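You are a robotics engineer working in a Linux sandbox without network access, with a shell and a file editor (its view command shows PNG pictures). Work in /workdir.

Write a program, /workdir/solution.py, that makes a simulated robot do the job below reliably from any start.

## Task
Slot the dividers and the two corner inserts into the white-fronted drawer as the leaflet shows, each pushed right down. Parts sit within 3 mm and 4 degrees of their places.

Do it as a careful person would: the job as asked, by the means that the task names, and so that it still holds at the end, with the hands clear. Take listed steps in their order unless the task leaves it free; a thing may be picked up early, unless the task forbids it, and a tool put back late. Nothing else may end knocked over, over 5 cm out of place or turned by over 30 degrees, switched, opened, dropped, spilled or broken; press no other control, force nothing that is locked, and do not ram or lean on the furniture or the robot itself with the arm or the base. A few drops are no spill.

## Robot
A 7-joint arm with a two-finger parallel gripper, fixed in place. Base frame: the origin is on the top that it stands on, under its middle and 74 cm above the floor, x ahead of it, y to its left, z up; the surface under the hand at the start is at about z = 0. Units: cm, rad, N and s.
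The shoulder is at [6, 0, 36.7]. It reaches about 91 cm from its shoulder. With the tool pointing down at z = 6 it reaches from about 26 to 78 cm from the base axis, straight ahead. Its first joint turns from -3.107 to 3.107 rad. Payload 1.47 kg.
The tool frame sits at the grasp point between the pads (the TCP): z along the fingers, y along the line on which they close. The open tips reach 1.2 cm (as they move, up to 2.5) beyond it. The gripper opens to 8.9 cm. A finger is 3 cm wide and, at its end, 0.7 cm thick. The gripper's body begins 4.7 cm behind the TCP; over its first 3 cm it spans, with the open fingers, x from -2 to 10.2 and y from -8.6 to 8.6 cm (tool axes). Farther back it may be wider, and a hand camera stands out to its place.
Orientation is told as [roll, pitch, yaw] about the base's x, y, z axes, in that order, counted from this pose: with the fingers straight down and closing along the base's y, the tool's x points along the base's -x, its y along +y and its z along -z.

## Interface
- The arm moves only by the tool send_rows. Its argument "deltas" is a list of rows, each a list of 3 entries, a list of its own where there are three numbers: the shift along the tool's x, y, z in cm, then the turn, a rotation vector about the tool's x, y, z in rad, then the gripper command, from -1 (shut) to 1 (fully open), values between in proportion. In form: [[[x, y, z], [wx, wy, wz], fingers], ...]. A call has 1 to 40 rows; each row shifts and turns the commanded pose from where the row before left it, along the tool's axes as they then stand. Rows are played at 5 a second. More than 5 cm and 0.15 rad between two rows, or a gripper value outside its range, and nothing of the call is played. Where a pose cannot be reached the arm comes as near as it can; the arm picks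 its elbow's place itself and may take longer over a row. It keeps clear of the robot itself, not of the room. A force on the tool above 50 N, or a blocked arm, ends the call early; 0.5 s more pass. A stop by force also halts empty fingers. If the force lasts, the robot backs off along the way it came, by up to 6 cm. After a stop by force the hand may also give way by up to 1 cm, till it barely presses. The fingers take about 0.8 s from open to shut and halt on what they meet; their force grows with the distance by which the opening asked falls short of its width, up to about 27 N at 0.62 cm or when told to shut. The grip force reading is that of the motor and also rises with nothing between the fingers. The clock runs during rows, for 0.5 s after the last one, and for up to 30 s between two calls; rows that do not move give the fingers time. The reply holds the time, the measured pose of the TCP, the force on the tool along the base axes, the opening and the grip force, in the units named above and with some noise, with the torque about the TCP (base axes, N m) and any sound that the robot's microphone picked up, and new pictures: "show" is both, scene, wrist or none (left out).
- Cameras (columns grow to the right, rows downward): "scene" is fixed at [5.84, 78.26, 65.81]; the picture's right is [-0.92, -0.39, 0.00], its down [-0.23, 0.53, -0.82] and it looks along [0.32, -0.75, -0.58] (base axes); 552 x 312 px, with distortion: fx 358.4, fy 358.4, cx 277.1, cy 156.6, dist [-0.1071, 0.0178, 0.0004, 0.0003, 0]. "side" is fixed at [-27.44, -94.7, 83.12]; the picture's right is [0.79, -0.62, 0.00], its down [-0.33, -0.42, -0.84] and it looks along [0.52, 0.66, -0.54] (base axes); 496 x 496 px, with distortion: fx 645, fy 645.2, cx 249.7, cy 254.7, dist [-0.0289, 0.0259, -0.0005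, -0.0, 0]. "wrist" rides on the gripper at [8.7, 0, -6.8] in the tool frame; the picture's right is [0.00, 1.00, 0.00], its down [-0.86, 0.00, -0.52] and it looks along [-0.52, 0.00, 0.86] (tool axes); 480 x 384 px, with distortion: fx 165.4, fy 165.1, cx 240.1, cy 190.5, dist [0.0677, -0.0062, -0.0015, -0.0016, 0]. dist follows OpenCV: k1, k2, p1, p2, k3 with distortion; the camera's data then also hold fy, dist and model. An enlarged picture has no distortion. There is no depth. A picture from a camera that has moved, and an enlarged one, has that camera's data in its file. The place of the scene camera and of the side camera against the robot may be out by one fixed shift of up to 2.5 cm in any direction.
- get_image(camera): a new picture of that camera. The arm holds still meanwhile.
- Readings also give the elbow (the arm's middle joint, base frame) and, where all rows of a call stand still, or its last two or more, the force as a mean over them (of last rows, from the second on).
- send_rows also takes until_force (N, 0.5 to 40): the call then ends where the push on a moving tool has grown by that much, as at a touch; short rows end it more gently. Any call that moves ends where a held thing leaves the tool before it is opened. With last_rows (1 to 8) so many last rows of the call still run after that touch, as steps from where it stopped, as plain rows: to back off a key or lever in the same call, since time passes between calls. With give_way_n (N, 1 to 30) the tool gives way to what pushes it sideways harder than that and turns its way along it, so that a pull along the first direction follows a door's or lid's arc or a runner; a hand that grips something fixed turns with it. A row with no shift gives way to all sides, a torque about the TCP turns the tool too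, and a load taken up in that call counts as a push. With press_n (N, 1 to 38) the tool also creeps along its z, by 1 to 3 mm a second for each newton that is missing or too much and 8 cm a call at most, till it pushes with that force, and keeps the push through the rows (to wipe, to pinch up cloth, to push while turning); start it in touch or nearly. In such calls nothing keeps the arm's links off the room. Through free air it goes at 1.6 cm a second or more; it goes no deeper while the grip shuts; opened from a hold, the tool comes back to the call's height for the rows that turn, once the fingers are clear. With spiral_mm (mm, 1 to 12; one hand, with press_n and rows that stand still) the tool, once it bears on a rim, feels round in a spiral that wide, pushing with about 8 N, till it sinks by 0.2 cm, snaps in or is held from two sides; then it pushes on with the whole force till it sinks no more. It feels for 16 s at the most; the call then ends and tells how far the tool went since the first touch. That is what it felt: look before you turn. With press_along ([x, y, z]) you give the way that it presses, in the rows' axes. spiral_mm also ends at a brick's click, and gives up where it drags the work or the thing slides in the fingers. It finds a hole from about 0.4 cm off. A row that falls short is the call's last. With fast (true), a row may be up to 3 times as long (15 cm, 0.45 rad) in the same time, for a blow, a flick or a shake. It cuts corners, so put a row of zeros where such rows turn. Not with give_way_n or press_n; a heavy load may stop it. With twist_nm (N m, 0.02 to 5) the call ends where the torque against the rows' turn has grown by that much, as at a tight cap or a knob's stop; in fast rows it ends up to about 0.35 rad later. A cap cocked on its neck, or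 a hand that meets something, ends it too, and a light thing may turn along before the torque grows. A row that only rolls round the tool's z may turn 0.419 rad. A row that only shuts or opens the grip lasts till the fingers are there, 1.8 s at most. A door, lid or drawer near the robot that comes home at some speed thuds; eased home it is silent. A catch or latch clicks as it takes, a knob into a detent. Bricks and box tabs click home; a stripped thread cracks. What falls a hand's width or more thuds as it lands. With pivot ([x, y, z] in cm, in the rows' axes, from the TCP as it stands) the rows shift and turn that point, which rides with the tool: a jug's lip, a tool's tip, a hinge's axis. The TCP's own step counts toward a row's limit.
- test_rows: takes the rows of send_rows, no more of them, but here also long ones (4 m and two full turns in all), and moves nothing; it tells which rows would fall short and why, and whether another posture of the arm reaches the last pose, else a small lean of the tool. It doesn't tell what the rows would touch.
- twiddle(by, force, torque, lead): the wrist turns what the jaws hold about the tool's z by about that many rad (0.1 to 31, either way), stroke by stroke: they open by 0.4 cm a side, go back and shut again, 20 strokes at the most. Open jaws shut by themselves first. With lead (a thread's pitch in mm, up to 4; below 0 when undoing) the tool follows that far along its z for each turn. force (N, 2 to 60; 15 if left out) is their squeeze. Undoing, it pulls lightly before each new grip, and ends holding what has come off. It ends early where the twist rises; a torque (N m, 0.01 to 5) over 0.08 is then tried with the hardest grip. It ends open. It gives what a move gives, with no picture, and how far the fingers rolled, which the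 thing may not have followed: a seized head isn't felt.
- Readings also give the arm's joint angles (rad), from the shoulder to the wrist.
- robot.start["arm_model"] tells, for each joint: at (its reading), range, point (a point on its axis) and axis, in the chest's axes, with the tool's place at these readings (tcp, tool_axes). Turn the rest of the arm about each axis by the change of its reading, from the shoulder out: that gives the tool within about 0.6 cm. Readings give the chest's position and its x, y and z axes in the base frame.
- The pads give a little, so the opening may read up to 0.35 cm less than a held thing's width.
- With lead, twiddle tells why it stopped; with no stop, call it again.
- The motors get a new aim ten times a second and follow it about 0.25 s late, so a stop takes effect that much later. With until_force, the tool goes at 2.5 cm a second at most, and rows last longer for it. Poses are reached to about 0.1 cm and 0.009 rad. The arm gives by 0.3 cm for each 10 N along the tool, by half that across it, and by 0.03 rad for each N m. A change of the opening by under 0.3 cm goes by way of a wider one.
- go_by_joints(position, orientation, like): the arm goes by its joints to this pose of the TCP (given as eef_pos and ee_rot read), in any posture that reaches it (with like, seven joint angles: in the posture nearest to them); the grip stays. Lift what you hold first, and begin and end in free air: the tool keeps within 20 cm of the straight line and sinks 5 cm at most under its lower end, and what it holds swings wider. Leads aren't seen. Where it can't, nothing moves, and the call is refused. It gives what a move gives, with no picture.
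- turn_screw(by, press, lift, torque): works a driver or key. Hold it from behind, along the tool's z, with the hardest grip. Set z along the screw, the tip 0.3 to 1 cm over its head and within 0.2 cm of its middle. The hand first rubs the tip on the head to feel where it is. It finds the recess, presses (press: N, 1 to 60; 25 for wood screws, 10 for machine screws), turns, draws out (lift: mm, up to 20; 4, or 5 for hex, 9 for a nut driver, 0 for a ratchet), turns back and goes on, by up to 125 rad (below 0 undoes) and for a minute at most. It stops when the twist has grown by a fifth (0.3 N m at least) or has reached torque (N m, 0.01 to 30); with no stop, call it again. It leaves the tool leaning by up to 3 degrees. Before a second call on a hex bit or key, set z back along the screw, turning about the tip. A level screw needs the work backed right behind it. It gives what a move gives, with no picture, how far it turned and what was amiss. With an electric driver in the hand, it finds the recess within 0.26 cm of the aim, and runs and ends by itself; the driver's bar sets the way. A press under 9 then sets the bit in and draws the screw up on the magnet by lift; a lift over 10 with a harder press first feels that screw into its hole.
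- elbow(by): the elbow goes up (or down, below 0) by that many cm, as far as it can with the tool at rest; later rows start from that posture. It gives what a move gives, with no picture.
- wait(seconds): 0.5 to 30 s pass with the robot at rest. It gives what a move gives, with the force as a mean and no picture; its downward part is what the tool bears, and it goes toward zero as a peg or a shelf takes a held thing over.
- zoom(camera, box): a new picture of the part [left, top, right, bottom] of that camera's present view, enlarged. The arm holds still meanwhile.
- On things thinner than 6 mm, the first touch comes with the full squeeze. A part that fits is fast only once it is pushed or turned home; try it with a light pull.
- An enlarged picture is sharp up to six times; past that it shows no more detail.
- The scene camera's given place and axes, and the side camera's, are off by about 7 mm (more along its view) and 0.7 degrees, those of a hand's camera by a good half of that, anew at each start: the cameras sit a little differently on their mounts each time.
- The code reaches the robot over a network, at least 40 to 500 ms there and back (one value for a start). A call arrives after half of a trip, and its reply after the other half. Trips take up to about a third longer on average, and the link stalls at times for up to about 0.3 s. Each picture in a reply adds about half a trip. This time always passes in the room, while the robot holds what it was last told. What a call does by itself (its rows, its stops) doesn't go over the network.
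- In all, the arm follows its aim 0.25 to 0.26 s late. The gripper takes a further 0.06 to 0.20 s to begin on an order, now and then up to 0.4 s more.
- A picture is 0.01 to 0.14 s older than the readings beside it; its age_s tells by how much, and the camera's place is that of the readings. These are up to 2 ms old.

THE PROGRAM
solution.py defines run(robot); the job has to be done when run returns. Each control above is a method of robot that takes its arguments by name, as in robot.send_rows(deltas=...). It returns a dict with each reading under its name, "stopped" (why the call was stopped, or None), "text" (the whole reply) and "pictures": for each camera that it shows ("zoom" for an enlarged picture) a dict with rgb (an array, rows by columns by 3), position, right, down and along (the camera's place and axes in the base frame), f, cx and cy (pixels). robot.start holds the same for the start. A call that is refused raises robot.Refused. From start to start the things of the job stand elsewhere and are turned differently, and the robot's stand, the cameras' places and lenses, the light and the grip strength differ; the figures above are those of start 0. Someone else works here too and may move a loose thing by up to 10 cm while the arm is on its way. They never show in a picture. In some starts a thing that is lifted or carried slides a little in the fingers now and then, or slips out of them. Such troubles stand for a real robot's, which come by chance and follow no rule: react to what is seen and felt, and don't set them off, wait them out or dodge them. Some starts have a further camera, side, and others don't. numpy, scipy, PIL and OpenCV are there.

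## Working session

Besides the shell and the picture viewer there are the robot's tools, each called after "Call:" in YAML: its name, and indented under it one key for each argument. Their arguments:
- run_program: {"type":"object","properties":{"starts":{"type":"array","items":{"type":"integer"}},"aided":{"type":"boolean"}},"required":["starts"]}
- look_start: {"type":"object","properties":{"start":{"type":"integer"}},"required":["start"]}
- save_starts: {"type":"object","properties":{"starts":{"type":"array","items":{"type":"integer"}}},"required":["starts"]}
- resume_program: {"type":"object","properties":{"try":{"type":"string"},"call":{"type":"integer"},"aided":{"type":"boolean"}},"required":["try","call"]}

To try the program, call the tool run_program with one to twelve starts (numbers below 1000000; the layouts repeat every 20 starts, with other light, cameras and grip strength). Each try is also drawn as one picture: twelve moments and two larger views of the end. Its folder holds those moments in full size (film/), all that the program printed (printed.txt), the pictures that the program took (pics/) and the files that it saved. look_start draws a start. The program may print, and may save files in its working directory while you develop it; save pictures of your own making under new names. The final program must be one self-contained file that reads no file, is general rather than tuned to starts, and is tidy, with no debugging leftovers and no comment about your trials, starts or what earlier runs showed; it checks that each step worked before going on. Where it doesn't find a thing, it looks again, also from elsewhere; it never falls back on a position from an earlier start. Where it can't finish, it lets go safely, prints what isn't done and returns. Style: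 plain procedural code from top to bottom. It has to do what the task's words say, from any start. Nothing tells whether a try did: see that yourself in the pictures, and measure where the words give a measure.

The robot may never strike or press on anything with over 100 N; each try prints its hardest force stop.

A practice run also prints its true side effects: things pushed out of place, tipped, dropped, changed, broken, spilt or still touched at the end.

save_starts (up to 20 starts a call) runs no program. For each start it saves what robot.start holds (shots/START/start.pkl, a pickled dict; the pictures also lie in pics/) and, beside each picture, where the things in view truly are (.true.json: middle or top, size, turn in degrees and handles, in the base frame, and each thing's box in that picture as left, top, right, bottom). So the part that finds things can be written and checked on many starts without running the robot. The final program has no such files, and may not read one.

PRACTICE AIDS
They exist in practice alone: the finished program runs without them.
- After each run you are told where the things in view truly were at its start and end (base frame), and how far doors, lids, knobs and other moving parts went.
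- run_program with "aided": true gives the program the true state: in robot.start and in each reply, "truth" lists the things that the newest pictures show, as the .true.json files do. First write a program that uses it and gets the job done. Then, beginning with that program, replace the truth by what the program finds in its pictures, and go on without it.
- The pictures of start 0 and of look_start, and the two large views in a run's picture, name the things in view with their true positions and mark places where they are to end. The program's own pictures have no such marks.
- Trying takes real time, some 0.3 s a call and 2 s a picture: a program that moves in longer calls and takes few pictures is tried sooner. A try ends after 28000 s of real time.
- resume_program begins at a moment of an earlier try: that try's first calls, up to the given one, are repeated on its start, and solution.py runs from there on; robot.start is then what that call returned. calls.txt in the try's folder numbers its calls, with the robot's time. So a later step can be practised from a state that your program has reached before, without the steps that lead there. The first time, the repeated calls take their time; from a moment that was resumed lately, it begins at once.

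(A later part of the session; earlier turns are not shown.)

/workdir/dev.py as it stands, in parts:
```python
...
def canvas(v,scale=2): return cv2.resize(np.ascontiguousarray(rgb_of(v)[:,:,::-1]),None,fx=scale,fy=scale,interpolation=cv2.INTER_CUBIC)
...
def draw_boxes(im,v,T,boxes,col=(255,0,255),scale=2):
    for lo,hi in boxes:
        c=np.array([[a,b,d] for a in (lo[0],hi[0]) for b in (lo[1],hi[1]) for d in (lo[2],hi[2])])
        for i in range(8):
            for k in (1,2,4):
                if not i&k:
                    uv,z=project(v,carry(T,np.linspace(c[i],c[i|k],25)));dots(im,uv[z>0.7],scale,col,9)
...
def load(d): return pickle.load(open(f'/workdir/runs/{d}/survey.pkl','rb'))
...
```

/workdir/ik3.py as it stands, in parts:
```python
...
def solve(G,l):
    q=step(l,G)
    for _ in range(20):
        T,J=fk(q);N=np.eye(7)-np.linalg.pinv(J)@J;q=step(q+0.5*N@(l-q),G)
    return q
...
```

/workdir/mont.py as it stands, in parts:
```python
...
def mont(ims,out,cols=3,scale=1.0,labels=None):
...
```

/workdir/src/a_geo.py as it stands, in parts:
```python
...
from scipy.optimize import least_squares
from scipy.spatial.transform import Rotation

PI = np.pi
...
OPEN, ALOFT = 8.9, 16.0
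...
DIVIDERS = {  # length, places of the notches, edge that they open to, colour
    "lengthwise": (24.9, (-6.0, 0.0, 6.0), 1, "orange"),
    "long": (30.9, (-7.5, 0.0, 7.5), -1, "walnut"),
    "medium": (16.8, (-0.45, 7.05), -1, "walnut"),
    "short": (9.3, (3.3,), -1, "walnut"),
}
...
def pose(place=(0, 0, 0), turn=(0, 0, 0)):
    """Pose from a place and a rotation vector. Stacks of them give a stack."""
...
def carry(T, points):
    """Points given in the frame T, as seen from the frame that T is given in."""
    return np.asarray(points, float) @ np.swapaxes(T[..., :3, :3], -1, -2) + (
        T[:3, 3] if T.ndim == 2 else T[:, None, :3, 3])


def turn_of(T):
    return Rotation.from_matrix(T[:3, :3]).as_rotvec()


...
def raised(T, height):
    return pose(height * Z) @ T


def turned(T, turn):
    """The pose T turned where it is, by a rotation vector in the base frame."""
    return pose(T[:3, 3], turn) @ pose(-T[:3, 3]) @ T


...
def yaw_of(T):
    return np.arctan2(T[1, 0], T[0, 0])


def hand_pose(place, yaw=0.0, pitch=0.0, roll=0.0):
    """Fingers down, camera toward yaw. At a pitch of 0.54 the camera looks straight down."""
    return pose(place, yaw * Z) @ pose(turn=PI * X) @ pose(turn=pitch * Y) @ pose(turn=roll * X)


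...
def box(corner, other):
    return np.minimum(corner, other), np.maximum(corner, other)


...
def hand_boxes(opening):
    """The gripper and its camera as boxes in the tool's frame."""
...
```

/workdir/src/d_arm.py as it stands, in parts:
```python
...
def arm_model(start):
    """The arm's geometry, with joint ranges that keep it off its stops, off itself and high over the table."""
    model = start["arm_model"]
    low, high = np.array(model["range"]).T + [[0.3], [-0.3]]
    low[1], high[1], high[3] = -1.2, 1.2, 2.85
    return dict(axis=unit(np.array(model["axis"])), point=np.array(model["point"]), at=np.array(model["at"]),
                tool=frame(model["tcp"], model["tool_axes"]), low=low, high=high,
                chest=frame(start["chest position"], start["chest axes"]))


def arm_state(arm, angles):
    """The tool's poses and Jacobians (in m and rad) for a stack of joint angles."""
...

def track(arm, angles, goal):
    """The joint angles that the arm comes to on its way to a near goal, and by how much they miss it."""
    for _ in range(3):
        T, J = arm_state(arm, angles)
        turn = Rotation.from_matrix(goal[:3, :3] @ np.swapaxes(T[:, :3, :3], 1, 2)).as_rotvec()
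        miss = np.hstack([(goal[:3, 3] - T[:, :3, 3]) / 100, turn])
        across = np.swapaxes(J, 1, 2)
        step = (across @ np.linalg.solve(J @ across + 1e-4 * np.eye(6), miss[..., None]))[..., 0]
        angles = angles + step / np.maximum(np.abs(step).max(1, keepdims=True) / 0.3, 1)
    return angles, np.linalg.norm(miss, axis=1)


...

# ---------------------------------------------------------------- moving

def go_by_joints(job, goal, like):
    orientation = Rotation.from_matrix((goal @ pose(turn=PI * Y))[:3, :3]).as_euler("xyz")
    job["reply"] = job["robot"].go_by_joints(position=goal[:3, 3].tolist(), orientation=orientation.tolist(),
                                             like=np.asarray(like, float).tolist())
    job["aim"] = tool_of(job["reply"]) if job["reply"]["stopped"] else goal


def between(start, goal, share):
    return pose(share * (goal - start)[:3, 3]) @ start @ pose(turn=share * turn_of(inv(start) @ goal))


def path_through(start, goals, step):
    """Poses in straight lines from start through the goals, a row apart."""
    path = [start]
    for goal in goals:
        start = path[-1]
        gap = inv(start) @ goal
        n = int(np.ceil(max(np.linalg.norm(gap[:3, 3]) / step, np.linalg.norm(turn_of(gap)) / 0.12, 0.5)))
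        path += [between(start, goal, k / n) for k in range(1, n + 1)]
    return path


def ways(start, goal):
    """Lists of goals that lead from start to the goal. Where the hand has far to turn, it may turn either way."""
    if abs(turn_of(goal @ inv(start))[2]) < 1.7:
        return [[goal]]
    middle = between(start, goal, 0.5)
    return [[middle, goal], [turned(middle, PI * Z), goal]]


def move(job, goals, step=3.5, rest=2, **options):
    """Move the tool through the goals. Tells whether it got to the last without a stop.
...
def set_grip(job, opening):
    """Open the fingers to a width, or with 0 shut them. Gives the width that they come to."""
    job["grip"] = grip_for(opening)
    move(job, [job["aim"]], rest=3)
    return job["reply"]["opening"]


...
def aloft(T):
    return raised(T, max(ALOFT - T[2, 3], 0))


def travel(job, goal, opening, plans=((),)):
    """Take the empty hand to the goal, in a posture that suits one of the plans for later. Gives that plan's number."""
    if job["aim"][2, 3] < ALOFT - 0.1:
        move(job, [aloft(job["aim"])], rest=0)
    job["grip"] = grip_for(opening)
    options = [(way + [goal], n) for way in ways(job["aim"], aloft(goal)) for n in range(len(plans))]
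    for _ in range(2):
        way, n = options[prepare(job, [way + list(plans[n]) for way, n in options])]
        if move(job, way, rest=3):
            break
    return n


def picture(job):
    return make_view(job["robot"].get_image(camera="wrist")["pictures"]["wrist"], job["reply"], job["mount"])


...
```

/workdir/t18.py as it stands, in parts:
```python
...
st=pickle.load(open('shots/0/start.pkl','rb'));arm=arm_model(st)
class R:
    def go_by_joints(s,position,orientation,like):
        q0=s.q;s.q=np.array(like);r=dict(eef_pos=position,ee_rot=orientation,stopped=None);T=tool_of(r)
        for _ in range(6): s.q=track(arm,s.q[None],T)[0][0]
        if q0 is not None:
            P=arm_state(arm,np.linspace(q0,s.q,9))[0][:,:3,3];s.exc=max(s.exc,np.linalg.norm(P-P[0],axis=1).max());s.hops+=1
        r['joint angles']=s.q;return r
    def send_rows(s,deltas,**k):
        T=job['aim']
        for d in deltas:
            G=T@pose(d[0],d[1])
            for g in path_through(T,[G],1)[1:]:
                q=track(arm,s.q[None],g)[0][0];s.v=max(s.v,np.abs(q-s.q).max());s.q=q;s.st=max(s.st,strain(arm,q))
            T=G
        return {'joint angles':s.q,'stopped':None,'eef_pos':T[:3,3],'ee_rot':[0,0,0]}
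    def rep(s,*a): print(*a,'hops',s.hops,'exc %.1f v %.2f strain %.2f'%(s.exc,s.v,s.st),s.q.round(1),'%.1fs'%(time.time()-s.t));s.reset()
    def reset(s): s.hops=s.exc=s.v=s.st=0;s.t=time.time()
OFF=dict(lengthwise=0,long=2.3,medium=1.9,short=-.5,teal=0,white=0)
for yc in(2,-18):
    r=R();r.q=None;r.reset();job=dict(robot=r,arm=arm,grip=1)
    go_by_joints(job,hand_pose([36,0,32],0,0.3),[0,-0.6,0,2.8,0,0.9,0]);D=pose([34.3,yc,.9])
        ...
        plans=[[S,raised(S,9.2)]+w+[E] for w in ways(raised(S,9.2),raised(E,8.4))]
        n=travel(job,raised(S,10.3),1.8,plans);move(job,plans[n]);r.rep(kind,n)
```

```bash
cd /workdir; python3 - <<'E'
p='src/d_arm.py';s=open(p).read()
a=s.index('def track(');b=s.index('# ---------------------------------------------------------------- moving')
s=s[:a]+'''def track(arm, angles, goal, rounds=3, damping=1e-4):
    """The joint angles that the arm comes to on its way to a goal, and by how much they miss it."""
    for _ in range(rounds):
        T, J = arm_state(arm, angles)
        turn = Rotation.from_matrix(goal[:3, :3] @ np.swapaxes(T[:, :3, :3], 1, 2)).as_rotvec()
        miss = np.hstack([(goal[:3, 3] - T[:, :3, 3]) / 100, turn])
        across = np.swapaxes(J, 1, 2)
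        step = (across @ np.linalg.solve(J @ across + damping * np.eye(6), miss[..., None]))[..., 0]
        angles = angles + step / np.maximum(np.abs(step).max(1, keepdims=True) / 0.3, 1)
    return angles, np.linalg.norm(miss, axis=1)


def strain(arm, angles):
    return np.maximum(np.maximum(arm["low"] - angles, angles - arm["high"]), 0).max(-1)


def postures(arm, goal):
    """Joint angles that put the tool at the goal, with the elbow leaning more or less to either side."""
    bearing = np.arctan2(goal[1, 3], goal[0, 3] - arm["point"][0, 0])
    roll = (bearing - yaw_of(goal) + PI) % (2 * PI) - PI
    seeds = [[bearing + 1.1 * lean, pitch * abs(lean), -1.2 * lean, 2.6, 1.4 * lean * wrist, 0.5 + 0.4 * abs(lean),
              spin - lean * wrist]
             for lean in np.linspace(-1.4, 1.4, 11) for pitch, wrist in ((0.6, 1), (0.3, 0.5), (-0.6, -1))
             for spin in (roll, roll - 2 * PI * np.sign(roll)) if abs(spin) < 4.6]
    return track(arm, np.array(seeds), goal, 16)[0]


def effort(arm, angles, path):
    """How hard a path is from each of the postures: joints that race, come near their stops or fall short."""
    worst = np.zeros((3, len(angles)))
    for goal in path:
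        before = angles
        angles, miss = track(arm, angles, goal)
        worst = np.maximum(worst, [np.abs(angles - before).max(1), 2 * strain(arm, angles), 30 * miss])
    return worst.sum(0)


def plan_posture(job, goal, plans):
    """The posture at the goal and the plan (goals to go through from there) that are easiest, and their effort."""
    arm = job["arm"]
    options = postures(arm, goal)
    costs = np.array([effort(arm, options, path_through(goal, plan, 2.0)) for plan in plans])
    costs += 0.02 * np.abs(options - job["reply"]["joint angles"]).max(1)
    plan, option = np.unravel_index(costs.argmin(), costs.shape)
    return options[option], plans[plan], costs.min()


def swing(job, goal, posture):
    """Go to the goal and into the posture by short hops of the joints, which keep the tool near a straight line."""
    arm, start, angles = job["arm"], job["aim"], np.array(job["reply"]["joint angles"])
    count = int(np.abs(posture - angles).max() / 0.6) + 1
    for share in np.arange(1, count) / count:
        hop = (angles + share * (posture - angles))[None]
        line = between(start, goal, share)
        line = turned(line, (yaw_of(arm_state(arm, hop)[0][0]) - yaw_of(line)) * Z)
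        hop = track(arm, hop, line, 3, 0.003)[0]
        go_by_joints(job, arm_state(arm, hop)[0][0], hop[0])
    go_by_joints(job, goal, posture)


'''+s[b:]
a=s.index('def travel(');b=s.index('def picture(')
s=s[:a]+'''def travel(job, goal, opening, plans=([],)):
    """Take the empty hand to a goal aloft, in a posture that suits one of the plans for later. Gives that plan."""
    if job["aim"][2, 3] < ALOFT - 0.1:
        move(job, [aloft(job["aim"])], rest=0)
    posture, plan, _ = plan_posture(job, goal, plans)
    swing(job, goal, posture)
    set_grip(job, opening)
    return plan


'''+s[b:]
s=s.replace("low[1], high[1], high[3] = -1.2, 1.2, 2.85","low[1:5], high[1:5] = (-1.2, -2.2, 0.5, -2.2), (1.2, 2.2, 2.85, 2.2)")
open(p,'w').write(s)
s=open('t18.py').read()
s=s.replace("P=arm_state(arm,np.linspace(q0,s.q,9))[0][:,:3,3];s.exc=max(s.exc,np.linalg.norm(P-P[0],axis=1).max());s.hops+=1","P=carry(arm_state(arm,np.linspace(q0,s.q,9))[0],HP).reshape(-1,3);s.low=min(s.low,P[:,2].min());s.lf=min(s.lf,(52.2+P[:,2]*12.8/26.5-P[:,0]).min());s.hops+=1")
s=s.replace("'exc %.1f v","'low %.1f leaf %.1f v").replace("(s.exc,s.v","(s.low,s.lf,s.v").replace("s.hops=s.exc=s.v=s.st=0","s.hops=s.v=s.st=0;s.low=s.lf=99")
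s=s.replace("class R:","HP=np.array([[a,b,c] for lo,hi in hand_boxes(8.9) for a in(lo[0],hi[0]) for b in(lo[1],hi[1]) for c in(lo[2],hi[2])])\nclass R:")
s=s.replace("'ee_rot':[0,0,0]}","'ee_rot':[0,0,0],'opening':0}").replace("n=travel(job,raised(S,10.3),1.8,plans);move(job,plans[n]);r.rep(kind,n)","n=travel(job,raised(S,10.3),1.8,plans);move(job,n);r.rep(kind,len(n))")
open('t18.py','w').write(s)
E
python3 t18.py
```

```text
view -40 hops 3 low 18.3 leaf 24.4 v 0.00 strain 0.00 [-1.4  0.1  0.3  2.4  0.4  0.5 -1.4] 0.3s
view -26 hops 2 low 17.0 leaf 23.1 v 0.00 strain 0.00 [-0.3 -0.1 -0.5  2.7  1.6  0.4 -2.2] 0.2s
view -10 hops 6 low 4.6 leaf 20.7 v 0.00 strain 0.18 [-2.3  1.   2.1  3.  -1.5  1.2  1. ] 0.4s
view 0 hops 3 low 5.5 leaf 17.3 v 0.00 strain 0.00 [-0.7 -0.4  1.2  2.7 -0.2  0.8  2.1] 0.2s
view 0 hops 5 low 6.9 leaf 15.7 v 0.00 strain 0.00 [-2.   1.2  1.8  2.8 -1.   1.1 -0.9] 0.4s
view 10 hops 4 low 14.5 leaf 20.1 v 0.00 strain 0.17 [-2.   1.2  1.6  3.  -1.4  0.7  1. ] 0.3s
view 26 hops 3 low 14.5 leaf 22.1 v 0.00 strain 0.00 [-0.7  0.5  1.7  2.6 -1.7  0.9  2.2] 0.3s
view 40 hops 1 low 17.0 leaf 23.1 v 0.00 strain 0.00 [-0.2  0.9  1.5  2.2 -1.3  1.2  1.9] 0.1s
lengthwise 4 hops 2 low 14.3 leaf 17.6 v 0.04 strain 0.00 [-1.9  1.2  1.3  2.7 -1.6  1.1  0.8] 1.2s
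lengthwise 4 hops 5 low 14.2 leaf 16.8 v 0.04 strain 0.00 [-1.6  1.1  1.3  2.7 -1.6  1.1  1.1] 1.6s
lengthwise 4 hops 5 low 14.2 leaf 16.8 v 0.04 strain 0.00 [-1.3  1.1  1.3  2.7 -1.6  1.   1.3] 1.5s
long 4 hops 5 low 14.6 leaf 15.3 v 0.04 strain 0.27 [-1.4  1.1  1.3  2.5 -1.5  1.  -0.5] 1.2s
medium 4 hops 10 low 5.0 leaf 12.9 v 0.06 strain 0.28 [ 1.9  1.2 -1.3  2.7  1.6  1.1  0.8] 1.7s
medium 4 hops 7 low 14.5 leaf 18.9 v 0.06 strain 0.14 [ 1.7  1.  -1.3  2.9  1.7  0.9 -2.7] 1.5s
short 4 hops 4 low 14.4 leaf 7.6 v 0.06 strain 0.15 [ 2.3  1.1 -1.3  2.8  1.6  1.1  1.1] 1.5s
short 4 hops 6 low 10.7 leaf 7.6 v 0.04 strain 0.02 [ 1.2 -1.2 -1.8  2.7 -1.6  1.1 -0.9] 1.3s
teal 5 hops 5 low 14.2 leaf 11.1 v 0.04 strain 0.00 [-0.2  0.4 -0.   2.5  0.1  0.3 -1.9] 1.9s
white 5 hops 7 low 12.6 leaf 9.6 v 0.05 strain 0.00 [ 1.4  0.7 -1.   2.4  1.1  0.6  1.1] 2.0s
view -40 hops 3 low 18.3 leaf 24.1 v 0.00 strain 0.00 [-1.2  0.6  0.   1.6  0.4  0.9 -1.4] 0.3s
view -26 hops 2 low 17.0 leaf 23.1 v 0.00 strain 0.00 [-1.7  0.4  0.6  2.2  1.   0.5 -2. ] 0.2s
view -10 hops 2 low 14.5 leaf 22.1 v 0.00 strain 0.00 [-2.  -0.4  1.6  2.7  1.5  0.1 -1.8] 0.2s
view 0 hops 5 low 14.5 leaf 19.6 v 0.00 strain 0.00 [-1.5 -1.   1.6  2.8  1.   0.6  0.7] 0.4s
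view 0 hops 4 low 9.5 leaf 15.8 v 0.00 strain 0.00 [-2.3  1.1  1.7  2.5 -1.   1.2 -1.5] 0.3s
view 10 hops 4 low 10.1 leaf 19.2 v 0.00 strain 0.00 [-1.6 -0.6  1.   2.8  1.1  1.1 -1.5] 0.3s
view 26 hops 2 low 14.4 leaf 21.6 v 0.00 strain 0.15 [-0.5 -0.9  1.5  3.   2.2  0.3 -1. ] 0.2s
view 40 hops 2 low 17.0 leaf 22.8 v 0.00 strain 0.00 [-0.4 -1.1  1.4  2.8  1.2  0.9  0. ] 0.2s
lengthwise 4 hops 3 low 14.7 leaf 17.6 v 0.05 strain 0.22 [-2.7 -0.7  2.1  2.4  1.2  0.7 -1.6] 1.2s
lengthwise 4 hops 9 low 5.9 leaf 16.8 v 0.04 strain 0.09 [-2.1  1.2  1.3  2.6 -1.6  1.1  0.4] 1.5s
lengthwise 4 hops 5 low 14.8 leaf 16.8 v 0.04 strain 0.00 [-2.   1.2  1.3  2.7 -1.6  1.1  0.6] 1.3s
long 4 hops 4 low 14.6 leaf 15.3 v 0.03 strain 0.00 [-1.9  1.2  1.3  2.4 -1.5  1.1 -1.1] 1.2s
medium 4 hops 6 low 14.5 leaf 12.9 v 0.06 strain 0.00 [-0.6  0.2  0.1  2.8 -0.2  0.1  1.3] 1.5s
medium 4 hops 6 low 14.3 leaf 18.9 v 0.04 strain 0.00 [ 0.8 -1.  -1.9  2.6 -1.5  1.  -1.4] 1.4s
short 4 hops 6 low 13.5 leaf 7.6 v 0.06 strain 0.10 [ 1.6  1.2 -1.3  2.9  1.7  1.2  0.3] 1.6s
short 4 hops 8 low 13.6 leaf 7.6 v 0.05 strain 0.11 [-0.8  0.4  0.   2.5 -0.   0.3 -2.4] 1.4s
teal 5 hops 6 low 14.5 leaf 11.1 v 0.05 strain 0.00 [-1.5  0.7  0.8  2.1 -0.9  0.6 -1.6] 2.0s
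white 5 hops 7 low 13.7 leaf 9.6 v 0.04 strain 0.00 [-0.1  0.3 -0.   2.6  0.1  0.2  1.3] 2.2s
```

```bash
cd /workdir; python3 - <<'E'
p='src/d_arm.py';s=open(p).read()
a=s.index('def track(');b=s.index('# ---------------------------------------------------------------- moving')
s=s[:a]+'''def track(arm, angles, goal, rounds=3):
    """The joint angles that the arm comes to on its way to a goal, and by how much they miss it."""
    for _ in range(rounds):
        T, J = arm_state(arm, angles)
        turn = Rotation.from_matrix(goal[:3, :3] @ np.swapaxes(T[:, :3, :3], 1, 2)).as_rotvec()
        miss = np.hstack([(goal[:3, 3] - T[:, :3, 3]) / 100, turn])
        across = np.swapaxes(J, 1, 2)
        step = (across @ np.linalg.solve(J @ across + 1e-4 * np.eye(6), miss[..., None]))[..., 0]
        angles = angles + step / np.maximum(np.abs(step).max(1, keepdims=True) / 0.3, 1)
    return angles, np.linalg.norm(miss, axis=1)


def strain(arm, angles):
    return np.maximum(np.maximum(arm["low"] - angles, angles - arm["high"]), 0).max(-1)


def postures(arm, goal, rng, count=90):
    """Joint angles that put the tool at the goal, with the elbow leaning more or less to either side."""
    bearing = np.arctan2(goal[1, 3], goal[0, 3] - arm["point"][0, 0])
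    arm_roll, wrist_roll = rng.uniform(-1.9, 1.9, (2, count))
    seeds = np.tile([bearing, 0, 0, 2.6, 0, 0.6, 0], (count, 1))
    seeds[:, 0] -= arm_roll
    seeds[:, 1], seeds[:, 2], seeds[:, 4] = -0.3 * arm_roll * wrist_roll, arm_roll, wrist_roll
    seeds[:, 6] = (bearing - yaw_of(goal) - 0.7 * wrist_roll + PI) % (2 * PI) - PI
    angles, miss = track(arm, seeds, goal, 14)
    return angles[(miss < 0.002) & (strain(arm, angles) < 0.2)]


def effort(arm, angles, path):
    """How hard a path is from each of the postures: joints that race, come near their stops or fall short."""
    worst = np.zeros((3, len(angles)))
    for goal in path:
        before = angles
        angles, miss = track(arm, angles, goal)
        worst = np.maximum(worst, [np.abs(angles - before).max(1), 2 * strain(arm, angles), 30 * miss])
    return worst.sum(0)


def plan_route(job, goal, plans):
    """Plan short hops of the joints to the goal, to arrive in a posture that suits one of the plans.

    A plan is a list of goals to go through from there. The hops keep the tool on
    a straight line. Gives the hops (pose, posture), that plan and its effort.
    """
    arm, rng = job["arm"], job["rng"]
    stops = [T for way in ways(job["aim"], goal) for T in path_through(job["aim"], way, 8.0, 0.35)]
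    hops = [(job["aim"], np.array(job["reply"]["joint angles"]))]
    hops += [(T, posture) for T in stops for posture in postures(arm, T, rng)]
    last = postures(arm, goal, rng)
    if not len(last):
        return [], plans[0], np.inf
    hops += [(goal, posture) for posture in last]
    gaps = cdist(*[[posture for _, posture in hops]] * 2, "chebyshev")
    lengths, before = dijkstra(np.where(gaps < 0.8, 0.3 + gaps ** 2, 0), indices=0, return_predecessors=True)
    costs = np.array([effort(arm, last, path_through(goal, plan, 2.0)) for plan in plans])
    costs += 0.01 * lengths[-len(last):]
    plan, choice = np.unravel_index(costs.argmin(), costs.shape)
    route = [len(hops) - len(last) + choice]
    while before[route[0]] > 0:
        route.insert(0, before[route[0]])
    return [hops[n] for n in route], plans[plan], costs.min()


'''+s[b:]
s=s.replace("def path_through(start, goals, step):","def path_through(start, goals, step, turn=0.12):").replace("np.linalg.norm(turn_of(gap)) / 0.12","np.linalg.norm(turn_of(gap)) / turn")
s=s.replace('''    posture, plan, _ = plan_posture(job, goal, plans)
    swing(job, goal, posture)
''','''    route, plan, cost = plan_route(job, goal, plans)
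    job["cost"] = cost
    for hop in route:
        go_by_joints(job, *hop)
''')
open(p,'w').write(s)
p='src/a_geo.py';s=open(p).read()
s=s.replace("from scipy.spatial.transform","from scipy.sparse.csgraph import dijkstra\nfrom scipy.spatial.distance import cdist\nfrom scipy.spatial.transform")
open(p,'w').write(s)
s=open('t18.py').read()
s=s.replace("arm=arm,grip=1)","arm=arm,grip=1,rng=np.random.default_rng(0))").replace("print(*a,'hops'","print(*a,'cost %.2f'%job['cost'],'hops'")
open('t18.py','w').write(s)
E
python3 t18.py
```

```text
view -40 cost 0.02 hops 3 low 18.3 leaf 24.6 v 0.00 strain 0.00 [-0.9  0.1 -0.2  2.4  0.5  0.6 -1.5] 0.7s
view -26 cost 0.01 hops 2 low 17.0 leaf 23.1 v 0.00 strain 0.00 [ 0.1 -0.2 -0.9  2.7  1.5  0.3 -2.2] 0.3s
view -10 cost 0.01 hops 2 low 14.3 leaf 19.8 v 0.00 strain 0.00 [ 0.9 -0.  -0.5  2.8  2.1 -0.6 -1.8] 0.4s
view 0 cost inf hops 1 low 14.1 leaf 12.8 v 0.00 strain 0.00 [ 0.6 -0.2 -0.1  2.7 -0.7  1.   2.5] 0.4s
view 0 cost inf hops 1 low 16.1 leaf 19.6 v 0.00 strain 0.00 [-1.  -0.6  1.   2.8  0.9  1.  -2.3] 1.5s
view 10 cost 0.36 hops 3 low 14.5 leaf 20.1 v 0.00 strain 0.17 [-0.5 -0.8  1.   3.   1.5  0.9 -0.8] 0.6s
view 26 cost 0.01 hops 2 low 14.5 leaf 21.7 v 0.00 strain 0.00 [-0.5 -1.   1.8  2.7  1.3  0.3  0.2] 0.4s
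view 40 cost 0.01 hops 1 low 15.2 leaf 23.1 v 0.00 strain 0.00 [-0.8 -0.8  1.8  2.2  0.8  0.7  0.6] 0.3s
lengthwise 4 cost 0.13 hops 4 low 14.5 leaf 17.6 v 0.05 strain 0.00 [-1.8  0.9  1.3  2.7 -1.5  0.8  0.8] 1.7s
lengthwise 4 cost 0.15 hops 5 low 14.1 leaf 16.8 v 0.07 strain 0.00 [-1.5  0.7  1.2  2.7 -1.4  0.7  1.1] 2.1s
lengthwise 4 cost 0.19 hops 5 low 13.7 leaf 16.5 v 0.09 strain 0.00 [-1.5 -0.6  2.1  2.7  1.3  0.5 -0.6] 1.9s
long 4 cost inf hops 2 low 14.5 leaf 14.5 v 0.33 strain 0.28 [-2.2 -0.4  2.5  2.6  0.9  0.3 -2.1] 1.6s
medium 4 cost inf hops 2 low 10.6 leaf 11.3 v 0.31 strain 0.23 [-0.1  0.2  0.2  2.8 -0.4  0.1  2.1] 1.9s
medium 4 cost 0.51 hops 5 low 11.8 leaf 18.5 v 0.10 strain 0.16 [ 1.6  0.7 -1.3  2.9  1.6  0.7 -2.7] 2.0s
short 4 cost 0.21 hops 3 low 14.4 leaf 7.6 v 0.08 strain 0.16 [ 2.3  1.2 -1.3  2.8  1.7  1.1  1.1] 2.1s
short 4 cost 0.11 hops 8 low 13.6 leaf 7.6 v 0.05 strain 0.02 [ 1.2 -1.  -1.9  2.7 -1.6  0.9 -0.9] 2.0s
teal 5 cost 0.12 hops 4 low 13.7 leaf 11.1 v 0.04 strain 0.01 [ 1.5 -1.2 -1.8  2.4 -1.5  1.1 -0.9] 2.8s
white 5 cost 0.11 hops 6 low 12.8 leaf 9.8 v 0.05 strain 0.00 [ 0.4  0.4 -0.1  2.5  0.1  0.3  1.9] 3.0s
view -40 cost 0.02 hops 3 low 18.3 leaf 23.1 v 0.00 strain 0.00 [-1.5  0.6  0.3  1.6  0.1  0.8 -1.3] 0.8s
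view -26 cost 0.01 hops 1 low 17.0 leaf 23.0 v 0.00 strain 0.00 [-2.   0.5  0.9  2.2  0.7  0.4 -1.8] 0.3s
view -10 cost 0.01 hops 1 low 14.5 leaf 20.2 v 0.00 strain 0.00 [-1.8 -0.2  1.3  2.8  0.9 -0.1 -1.3] 0.4s
view 0 cost 0.02 hops 4 low 14.5 leaf 19.6 v 0.00 strain 0.00 [-1.5 -1.2  1.6  2.8  1.1  0.6  0.7] 0.7s
view 0 cost 0.03 hops 5 low 16.2 leaf 19.6 v 0.00 strain 0.00 [-0.  -0.1 -0.7  2.6  0.1  0.8 -2.3] 2.0s
view 10 cost 0.02 hops 3 low 14.5 leaf 20.1 v 0.00 strain 0.00 [-1.5 -0.5  0.9  2.8  1.1  1.1 -1.5] 0.6s
view 26 cost 0.24 hops 3 low 14.5 leaf 21.2 v 0.00 strain 0.11 [-0.5 -0.7  1.5  2.9  2.3  0.2 -1.2] 0.5s
view 40 cost 0.02 hops 3 low 17.0 leaf 23.0 v 0.00 strain 0.00 [-0.4 -0.9  1.4  2.8  1.1  0.8  0.1] 0.4s
lengthwise 4 cost inf hops 2 low 14.8 leaf 16.6 v 0.19 strain 0.25 [ 1.6 -0.5 -2.5  2.5 -0.9  0.4 -0.1] 1.5s
lengthwise 4 cost 0.19 hops 3 low 11.9 leaf 11.8 v 0.09 strain 0.21 [ 1.1 -0.9 -1.9  2.6 -1.5  0.9  0.4] 2.0s
lengthwise 4 cost 0.14 hops 5 low 14.8 leaf 16.8 v 0.06 strain 0.00 [ 1.2 -1.  -1.9  2.7 -1.5  0.9  0.6] 2.0s
long 4 cost 0.08 hops 3 low 13.1 leaf 15.3 v 0.04 strain 0.00 [ 1.4 -1.  -1.9  2.4 -1.4  0.9 -1.1] 1.6s
medium 4 cost 0.15 hops 5 low 14.6 leaf 12.9 v 0.06 strain 0.00 [ 1.   0.8 -1.2  2.7  1.4  0.7  0.2] 1.9s
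medium 4 cost 0.09 hops 6 low 13.4 leaf 18.9 v 0.05 strain 0.00 [ 0.8 -1.  -1.9  2.6 -1.5  0.9 -1.4] 2.0s
short 4 cost 1.18 hops 3 low 13.9 leaf 7.6 v 0.34 strain 0.20 [ 0.9  0.2 -0.9  2.9  1.3  0.2  0.4] 2.0s
short 4 cost 0.21 hops 5 low 13.1 leaf 7.6 v 0.35 strain 0.16 [ 1.  -1.1 -1.9  2.3 -1.4  1.  -1.5] 2.0s
teal 5 cost 0.43 hops 4 low 13.0 leaf 11.1 v 0.05 strain 0.16 [ 1.4 -1.1 -2.   2.1 -1.3  1.  -1.4] 2.8s
white 5 cost 0.11 hops 9 low 14.5 leaf 9.8 v 0.04 strain 0.00 [-0.1  0.3 -0.1  2.6  0.1  0.2  1.3] 3.2s
```

```bash
cd /workdir; python3 - <<'E'
p='src/d_arm.py';s=open(p).read()
s=s.replace('''    stops = [T for way in ways(job["aim"], goal) for T in path_through(job["aim"], way, 8.0, 0.35)]
''','''    stops = [T for way in ways(job["aim"], goal) for T in path_through(job["aim"], way, 10.0, 0.4)]
    stops += [pose([max(38 - T[0, 3], 0), 0, max(28 - T[2, 3], 0)]) @ T for T in stops]
''')
s=s.replace('''    arm_roll, wrist_roll = rng.uniform(-1.9, 1.9, (2, count))
    seeds = np.tile([bearing, 0, 0, 2.6, 0, 0.6, 0], (count, 1))
''','''    arm_roll, wrist_roll = rng.uniform(-2.1, 2.1, (2, count))
    seeds = [bearing, 0, 0, 2.6, 0, 0.5, 0] + 0.3 * rng.normal(size=(count, 7))
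''')
s=s.replace("count=90","count=120").replace("(strain(arm, angles) < 0.2)]","(strain(arm, angles) < 0.15)]")
s=s.replace("(-1.2, -2.2, 0.5, -2.2), (1.2, 2.2, 2.85, 2.2)","(-1.2, -2.5, 0.5, -2.5), (1.2, 2.5, 2.85, 2.5)")
s=s.replace("The hops keep the tool on\n    a straight line.","The hops keep the tool on\n    a straight line or above it.")
open(p,'w').write(s)
E
python3 t18.py
```

```text
view -40 cost 0.02 hops 3 low 18.3 leaf 22.6 v 0.00 strain 0.00 [-1.2  0.1  0.2  2.4  0.5  0.6 -1.4] 1.2s
view -26 cost 0.01 hops 2 low 17.0 leaf 23.1 v 0.00 strain 0.00 [-0.2 -0.1 -0.5  2.7  1.6  0.4 -2.2] 0.6s
view -10 cost 0.01 hops 2 low 14.3 leaf 21.9 v 0.00 strain 0.00 [ 0.3 -0.   0.1  2.8  2.1 -0.5 -1.8] 0.6s
view 0 cost 0.02 hops 2 low 14.5 leaf 19.5 v 0.00 strain 0.00 [ 0.3  0.4  0.3  2.3  2.4 -1.  -0.4] 0.8s
view 0 cost inf hops 1 low 17.0 leaf 8.2 v 0.00 strain 0.02 [ 0.2 -0.4 -0.3  2.9  0.2  0.7 -1.7] 3.8s
view 10 cost inf hops 1 low 14.5 leaf 14.0 v 0.00 strain 0.00 [-0.9 -0.1  0.7  2.8 -2.  -0.5  1.8] 0.6s
view 26 cost 0.01 hops 1 low 14.4 leaf 19.9 v 0.00 strain 0.00 [-0.6 -0.3  1.4  2.7 -1.3  0.2  2.1] 0.4s
view 40 cost 0.01 hops 1 low 17.0 leaf 23.1 v 0.00 strain 0.00 [ 0.1  0.4  1.   2.2 -0.9  0.8  1.7] 0.5s
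lengthwise 4 cost 0.10 hops 2 low 12.6 leaf 17.6 v 0.04 strain 0.00 [-1.9  1.1  1.3  2.7 -1.6  1.   0.8] 1.4s
lengthwise 4 cost 0.10 hops 4 low 14.8 leaf 14.1 v 0.05 strain 0.00 [-1.6  1.   1.3  2.7 -1.6  0.9  1.1] 2.3s
lengthwise 4 cost 0.11 hops 6 low 14.5 leaf 16.8 v 0.04 strain 0.00 [-1.3  1.1  1.3  2.7 -1.6  1.   1.3] 2.4s
long 4 cost inf hops 2 low -1.2 leaf 13.9 v 0.05 strain 0.00 [ 1.9 -0.8 -2.   2.6 -1.4  0.8 -0.5] 2.0s
medium 4 cost inf hops 2 low 8.9 leaf 11.8 v 0.12 strain 0.40 [-2.5 -0.2  2.9  2.8  0.4  0.1  1.5] 2.0s
medium 4 cost 0.49 hops 2 low 5.9 leaf 18.9 v 0.10 strain 0.32 [-1.5 -0.7  1.9  2.9  1.6  0.7 -2.7] 2.4s
short 4 cost 0.21 hops 2 low 13.8 leaf 7.6 v 0.08 strain 0.16 [-0.8 -1.2  1.8  2.8  1.7  1.1  1.1] 2.6s
short 4 cost 0.11 hops 9 low 13.0 leaf 6.7 v 0.05 strain 0.01 [-1.9  1.   1.3  2.7 -1.5  0.9 -0.9] 2.8s
teal 5 cost 0.10 hops 3 low 12.1 leaf 11.1 v 0.04 strain 0.00 [-1.5  1.   1.2  2.4 -1.4  0.9 -0.9] 3.5s
white 5 cost 0.11 hops 6 low 13.1 leaf 9.8 v 0.04 strain 0.00 [-1.5 -1.   2.   2.4  1.4  0.9  1. ] 3.9s
view -40 cost 0.02 hops 3 low 18.3 leaf 21.8 v 0.00 strain 0.00 [-1.4  0.6  0.2  1.6  0.2  0.8 -1.4] 1.2s
view -26 cost 0.01 hops 1 low 17.0 leaf 23.0 v 0.00 strain 0.00 [-1.9  0.5  0.9  2.2  0.8  0.4 -1.9] 0.4s
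view -10 cost 0.01 hops 1 low 14.5 leaf 20.5 v 0.00 strain 0.00 [-1.8 -0.2  1.3  2.8  0.8 -0.1 -1.3] 0.5s
view 0 cost 0.02 hops 4 low 14.5 leaf 19.6 v 0.00 strain 0.00 [-1.5 -1.1  1.6  2.8  1.1  0.6  0.7] 1.0s
view 0 cost 0.03 hops 4 low 17.0 leaf 19.6 v 0.00 strain 0.00 [ 0.5 -0.3 -1.2  2.6 -0.2  0.8 -2.1] 4.2s
view 10 cost 0.02 hops 3 low 13.1 leaf 19.8 v 0.00 strain 0.00 [ 1.4  0.9 -2.   2.8  1.3  1.4 -1.6] 0.9s
view 26 cost inf hops 1 low 4.9 leaf 17.1 v 0.00 strain 0.08 [ 0.1 -0.4  0.1  2.9 -2.4  0.1  2.5] 0.4s
view 40 cost 0.02 hops 3 low 17.0 leaf 22.8 v 0.00 strain 0.00 [ 1.6 -0.5 -0.9  2.8 -1.   0.7  1.5] 0.5s
lengthwise 4 cost inf hops 2 low 14.8 leaf 17.3 v 0.13 strain 0.08 [ 0.   0.5 -0.6  2.5  0.8  0.4 -1.3] 1.3s
lengthwise 4 cost 0.16 hops 7 low 13.8 leaf 16.8 v 0.09 strain 0.08 [ 1.1 -1.  -1.9  2.6 -1.5  0.9  0.4] 2.2s
lengthwise 4 cost 0.12 hops 5 low 14.8 leaf 16.8 v 0.05 strain 0.00 [ 1.2 -1.  -1.9  2.7 -1.6  1.   0.6] 2.2s
long 4 cost 0.08 hops 3 low 12.9 leaf 15.3 v 0.04 strain 0.00 [ 1.4 -1.  -1.9  2.4 -1.4  0.9 -1.1] 1.7s
medium 4 cost 0.15 hops 5 low 14.6 leaf 12.9 v 0.07 strain 0.00 [ 1.   0.7 -1.1  2.7  1.4  0.6  0.2] 2.3s
medium 4 cost 0.09 hops 5 low 14.1 leaf 18.9 v 0.06 strain 0.00 [ 0.8 -1.1 -1.9  2.6 -1.5  1.  -1.4] 1.8s
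short 4 cost 0.38 hops 6 low 13.9 leaf 7.6 v 0.06 strain 0.11 [ 1.6  1.1 -1.3  2.9  1.7  1.   0.3] 1.7s
short 4 cost 0.10 hops 4 low 14.4 leaf 7.6 v 0.05 strain 0.11 [ 1.2 -0.8 -2.1  2.4 -1.3  0.8 -1.5] 1.7s
teal 5 cost 0.22 hops 4 low 14.0 leaf 11.1 v 0.05 strain 0.06 [ 1.4 -1.  -2.1  2.1 -1.2  0.9 -1.5] 2.2s
white 5 cost 0.11 hops 9 low 14.4 leaf 9.8 v 0.04 strain 0.00 [-0.1  0.3 -0.1  2.6  0.1  0.2  1.3] 3.0s
```

```bash
cd /workdir; python3 - <<'E'
p='src/d_arm.py';s=open(p).read()
a=s.index('def plan_route(');b=s.index('# ---------------------------------------------------------------- moving')
s=s[:a]+'''def hazard(job, starts, ends):
    """The cost of straight ways of the joints: their length, and how far the hand strays from the free air."""
    angles = np.linspace(*np.broadcast_arrays(starts, ends), 12)
    corners = [[0, -5.2, 2], [0, 5.2, 2], [0, -8.6, -5], [0, 8.6, -5], [11.8, 0, -6.2], [11.8, 0, -10.5]]
    x, y, z = carry(arm_state(job["arm"], angles.reshape(-1, 7))[0], corners).T
    stray = np.max([ALOFT - 3.5 - z, x - 47 - 0.45 * np.minimum(z, 25), 17 - x, z - 55,
                    np.minimum(np.abs(y - job["middle"]) - 49, 20 - z)], 0)
    stray = np.maximum(stray, 0).max(0).reshape(angles.shape[:-1]).max(0)
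    return 0.2 * stray + 0.015 * np.abs(ends - starts).max(-1)


def plan_route(job, goal, plans):
    """Plan a way of the joints to the goal, to arrive in a posture that suits one of the plans.

    A plan is a list of goals to go through from there. Gives the postures on
    the way, that plan and its cost.
    """
    arm, rng, now = job["arm"], job["rng"], np.array(job["reply"]["joint angles"])
    lasts = postures(arm, goal, rng, 150)
    if not len(lasts):
        return [], plans[0], np.inf
    efforts = np.array([effort(arm, lasts, path_through(goal, plan, 2.0)) for plan in plans])
    best = np.argsort(efforts.min(0) + 0.01 * np.abs(lasts - now).max(1))[:25]
    lasts, efforts = lasts[best], efforts[:, best]
    y = (job["aim"][1, 3] + goal[1, 3]) / 2
    hubs = np.vstack([now] + [postures(arm, hand_pose([38, y, z], yaw), rng, 12)
                              for z in (24, 34) for yaw in (-1.2, 0, 1.2)])
    costs = hazard(job, now, hubs)[:, None] + hazard(job, hubs[:, None], lasts) + efforts.min(0)
    hub, last = np.unravel_index(costs.argmin(), costs.shape)
    route = [posture for a, b in ((now, hubs[hub]), (hubs[hub], lasts[last]))
             for posture in np.linspace(a, b, 1 + int(np.ceil(np.abs(b - a).max() / 1.0)))[1:]]
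    return route, plans[efforts[:, last].argmin()], costs.min()


'''+s[b:]
s=s.replace("def postures(arm, goal, rng, count=120):","def postures(arm, goal, rng, count):")
s=s.replace("def path_through(start, goals, step, turn=0.12):","def path_through(start, goals, step):").replace("np.linalg.norm(turn_of(gap)) / turn","np.linalg.norm(turn_of(gap)) / 0.12")
s=s.replace('''    for hop in route:
        go_by_joints(job, *hop)
''','''    for posture in route:
        go_by_joints(job, goal if posture is route[-1] else arm_state(job["arm"], posture[None])[0][0], posture)
''')
s=s.replace("(-1.2, -2.5, 0.5, -2.5), (1.2, 2.5, 2.85, 2.5)","(-1.2, -2.2, 0.5, -2.2), (1.2, 2.2, 2.85, 2.2)")
open(p,'w').write(s)
p='src/a_geo.py';s=open(p).read()
s=s.replace("from scipy.sparse.csgraph import dijkstra\nfrom scipy.spatial.distance import cdist\n","")
open(p,'w').write(s)
s=open('t18.py').read()
s=s.replace("arm=arm,grip=1,","arm=arm,grip=1,middle=yc,")
open('t18.py','w').write(s)
E
python3 t18.py
```

```text
view -40 cost 0.02 hops 2 low 18.3 leaf 19.8 v 0.00 strain 0.00 [-1.4  0.1  0.3  2.4  0.4  0.6 -1.4] 0.6s
view -26 cost 0.02 hops 2 low 17.0 leaf 23.1 v 0.00 strain 0.00 [-0.3 -0.1 -0.5  2.7  1.6  0.4 -2.2] 0.6s
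view -10 cost 0.01 hops 1 low 13.9 leaf 19.6 v 0.00 strain 0.00 [ 0.1 -0.   0.2  2.8  2.1 -0.5 -1.8] 0.5s
view 0 cost 0.05 hops 4 low 14.5 leaf 17.1 v 0.00 strain 0.00 [-0.9 -1.2  1.5  2.7  0.7  1.   1.4] 0.7s
view 0 cost 0.04 hops 3 low 17.0 leaf 19.6 v 0.00 strain 0.00 [ 0.9 -0.7 -1.1  2.8 -0.6  0.8 -1.2] 0.6s
view 10 cost 0.04 hops 3 low 14.5 leaf 15.1 v 0.00 strain 0.00 [ 1.7 -0.8 -1.2  2.8  2.  -0.5 -1.7] 0.5s
view 26 cost 0.02 hops 2 low 14.5 leaf 21.9 v 0.00 strain 0.00 [ 1.3  0.3 -0.1  2.5  1.7 -0.7 -0.6] 0.6s
view 40 cost 0.02 hops 2 low 13.5 leaf 20.4 v 0.00 strain 0.00 [ 2.3  0.5 -1.2  2.2  0.4  0.6  0.8] 0.6s
lengthwise 4 cost 0.12 hops 3 low 14.7 leaf 17.6 v 0.05 strain 0.00 [ 1.3 -1.  -1.9  2.7 -1.6  0.9  0.8] 2.0s
lengthwise 4 cost 0.11 hops 4 low 14.8 leaf 15.0 v 0.04 strain 0.00 [ 1.5 -1.1 -1.8  2.7 -1.6  1.   1.1] 2.4s
lengthwise 4 cost 0.11 hops 3 low 14.4 leaf 15.9 v 0.05 strain 0.01 [ 0.3  0.2  0.   2.8 -0.   0.1  0.3] 2.0s
long 4 cost 0.10 hops 5 low 14.8 leaf 14.1 v 0.04 strain 0.01 [ 1.8 -1.  -1.9  2.5 -1.5  1.  -0.5] 2.1s
medium 4 cost 0.20 hops 9 low 14.5 leaf 12.9 v 0.06 strain 0.01 [-1.2 -1.2  1.8  2.7  1.6  1.1  0.8] 2.2s
medium 4 cost 0.43 hops 6 low 14.8 leaf 18.9 v 0.06 strain 0.14 [ 1.1 -0.9 -1.8  2.9 -1.7  0.9 -0.7] 2.2s
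short 4 cost 0.23 hops 4 low 13.6 leaf 7.6 v 0.06 strain 0.15 [ 2.3  1.2 -1.3  2.8  1.7  1.2  1.1] 2.0s
short 4 cost 0.09 hops 5 low 13.1 leaf 7.6 v 0.04 strain 0.03 [ 1.2 -1.1 -1.8  2.7 -1.6  1.1 -0.9] 2.2s
teal 5 cost 0.11 hops 3 low 13.7 leaf 11.1 v 0.04 strain 0.00 [ 1.5 -1.1 -1.9  2.4 -1.5  1.  -0.9] 2.3s
white 5 cost 1.08 hops 5 low 11.4 leaf 9.0 v 0.05 strain 0.00 [ 0.7  0.4 -0.3  2.5  0.4  0.3  1.7] 2.3s
view -40 cost 0.02 hops 2 low 18.3 leaf 16.0 v 0.00 strain 0.00 [-1.2  0.6  0.   1.6  0.4  0.9 -1.5] 0.5s
view -26 cost 0.01 hops 1 low 17.0 leaf 23.1 v 0.00 strain 0.00 [-1.6  0.4  0.5  2.2  1.   0.5 -2. ] 0.4s
view -10 cost 0.01 hops 1 low 14.5 leaf 21.0 v 0.00 strain 0.00 [-1.8 -0.2  1.3  2.8  0.8 -0.1 -1.3] 0.4s
view 0 cost 0.02 hops 2 low 14.5 leaf 18.4 v 0.00 strain 0.00 [-0.6  0.3  0.7  2.5  2.  -0.9 -0.5] 0.5s
view 0 cost 0.03 hops 2 low 16.7 leaf 10.5 v 0.00 strain 0.00 [-0.3 -0.1 -0.4  2.6  0.2  0.8 -2.3] 0.6s
view 10 cost 0.02 hops 2 low 14.5 leaf 20.1 v 0.00 strain 0.00 [-1.5 -0.5  0.9  2.8  1.1  1.1 -1.5] 0.6s
view 26 cost 0.23 hops 2 low 14.5 leaf 18.0 v 0.00 strain 0.10 [-0.5 -0.7  1.5  3.   2.3  0.2 -1.2] 0.5s
view 40 cost 0.02 hops 2 low 17.0 leaf 21.6 v 0.00 strain 0.00 [-0.4 -1.   1.4  2.8  1.1  0.8  0. ] 0.5s
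lengthwise 4 cost 0.18 hops 4 low 14.8 leaf 17.6 v 0.05 strain 0.00 [-2.7 -0.7  2.1  2.5  1.2  0.6 -1.6] 2.0s
lengthwise 4 cost 0.13 hops 8 low 14.8 leaf 14.9 v 0.05 strain 0.01 [-2.3 -0.8  2.   2.6  1.4  0.8 -1.5] 2.5s
lengthwise 4 cost 0.19 hops 5 low 13.6 leaf 12.3 v 0.06 strain 0.00 [ 1.2 -0.9 -1.9  2.7 -1.5  0.9  0.6] 2.1s
long 4 cost 0.08 hops 2 low 13.7 leaf 15.3 v 0.04 strain 0.00 [ 1.3 -1.1 -1.9  2.4 -1.5  1.  -1.1] 1.8s
medium 4 cost 0.15 hops 3 low 14.6 leaf 12.9 v 0.07 strain 0.00 [ 1.   0.7 -1.1  2.7  1.4  0.6  0.2] 2.2s
medium 4 cost 0.09 hops 3 low 14.6 leaf 18.9 v 0.06 strain 0.00 [ 0.8 -1.  -1.9  2.6 -1.5  0.9 -1.4] 2.1s
short 4 cost 0.39 hops 4 low 13.4 leaf 7.6 v 0.06 strain 0.11 [ 1.6  1.1 -1.3  2.9  1.7  1.1  0.3] 2.5s
short 4 cost 0.13 hops 5 low 14.8 leaf 7.6 v 0.05 strain 0.11 [-0.9  0.4  0.   2.5 -0.1  0.3 -2.3] 1.9s
teal 5 cost 0.12 hops 4 low 13.5 leaf 10.3 v 0.05 strain 0.00 [-1.5  0.7  0.8  2.1 -0.9  0.6 -1.6] 3.0s
white 5 cost 1.08 hops 5 low 14.8 leaf 5.8 v 0.04 strain 0.00 [-0.1  0.3 -0.1  2.6  0.1  0.2  1.3] 3.1s
```

```bash
cd /workdir; cat > t19.py <<'E'
from dev import *
data=pickle.load(open('d011.pkl','rb'));d=data[18];V=d['V'];D=d['D'];ims=[]
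for v in (V[2],V[7]):
    v['image']=v['image'].astype(np.float32)
    im=canvas(v,2)
    for k,P in d['P']:
        if k in DIVIDERS:
            a=0.35*DIVIDERS[k][0]
            draw_boxes(im,v,P,np.array([box([-a,s*.4,-2.75],[a,s*1.2,-1.75]) for s in(-1,1)]),(255,0,255))
    ims.append(im)
mont(ims,'v/a.png',2,1)
E
python3 t19.py; cat mont.py
```

```text
import sys,cv2,numpy as np
def mont(ims,out,cols=3,scale=1.0,labels=None):
    ims=[cv2.resize(i,None,fx=scale,fy=scale,interpolation=cv2.INTER_CUBIC if scale>1 else cv2.INTER_AREA) for i in ims]
    h=max(i.shape[0] for i in ims);w=max(i.shape[1] for i in ims)
    rows=(len(ims)+cols-1)//cols
    M=np.zeros((rows*h,cols*w,3),np.uint8)
    for k,i in enumerate(ims):
        M[k//cols*h:k//cols*h+i.shape[0],k%cols*w:k%cols*w+i.shape[1]]=i
        if labels: cv2.putText(M,str(labels[k]),(k%cols*w+3,k//cols*h+14),0,0.5,(0,255,255),1)
    cv2.imwrite(out,M)
if __name__=='__main__':
    out,cols,scale=sys.argv[1],int(sys.argv[2]),float(sys.argv[3]);fs=sys.argv[4:]
    mont([cv2.imread(f) for f in fs],out,cols,scale,[f.split('/')[-1][:-4] for f in fs])
```

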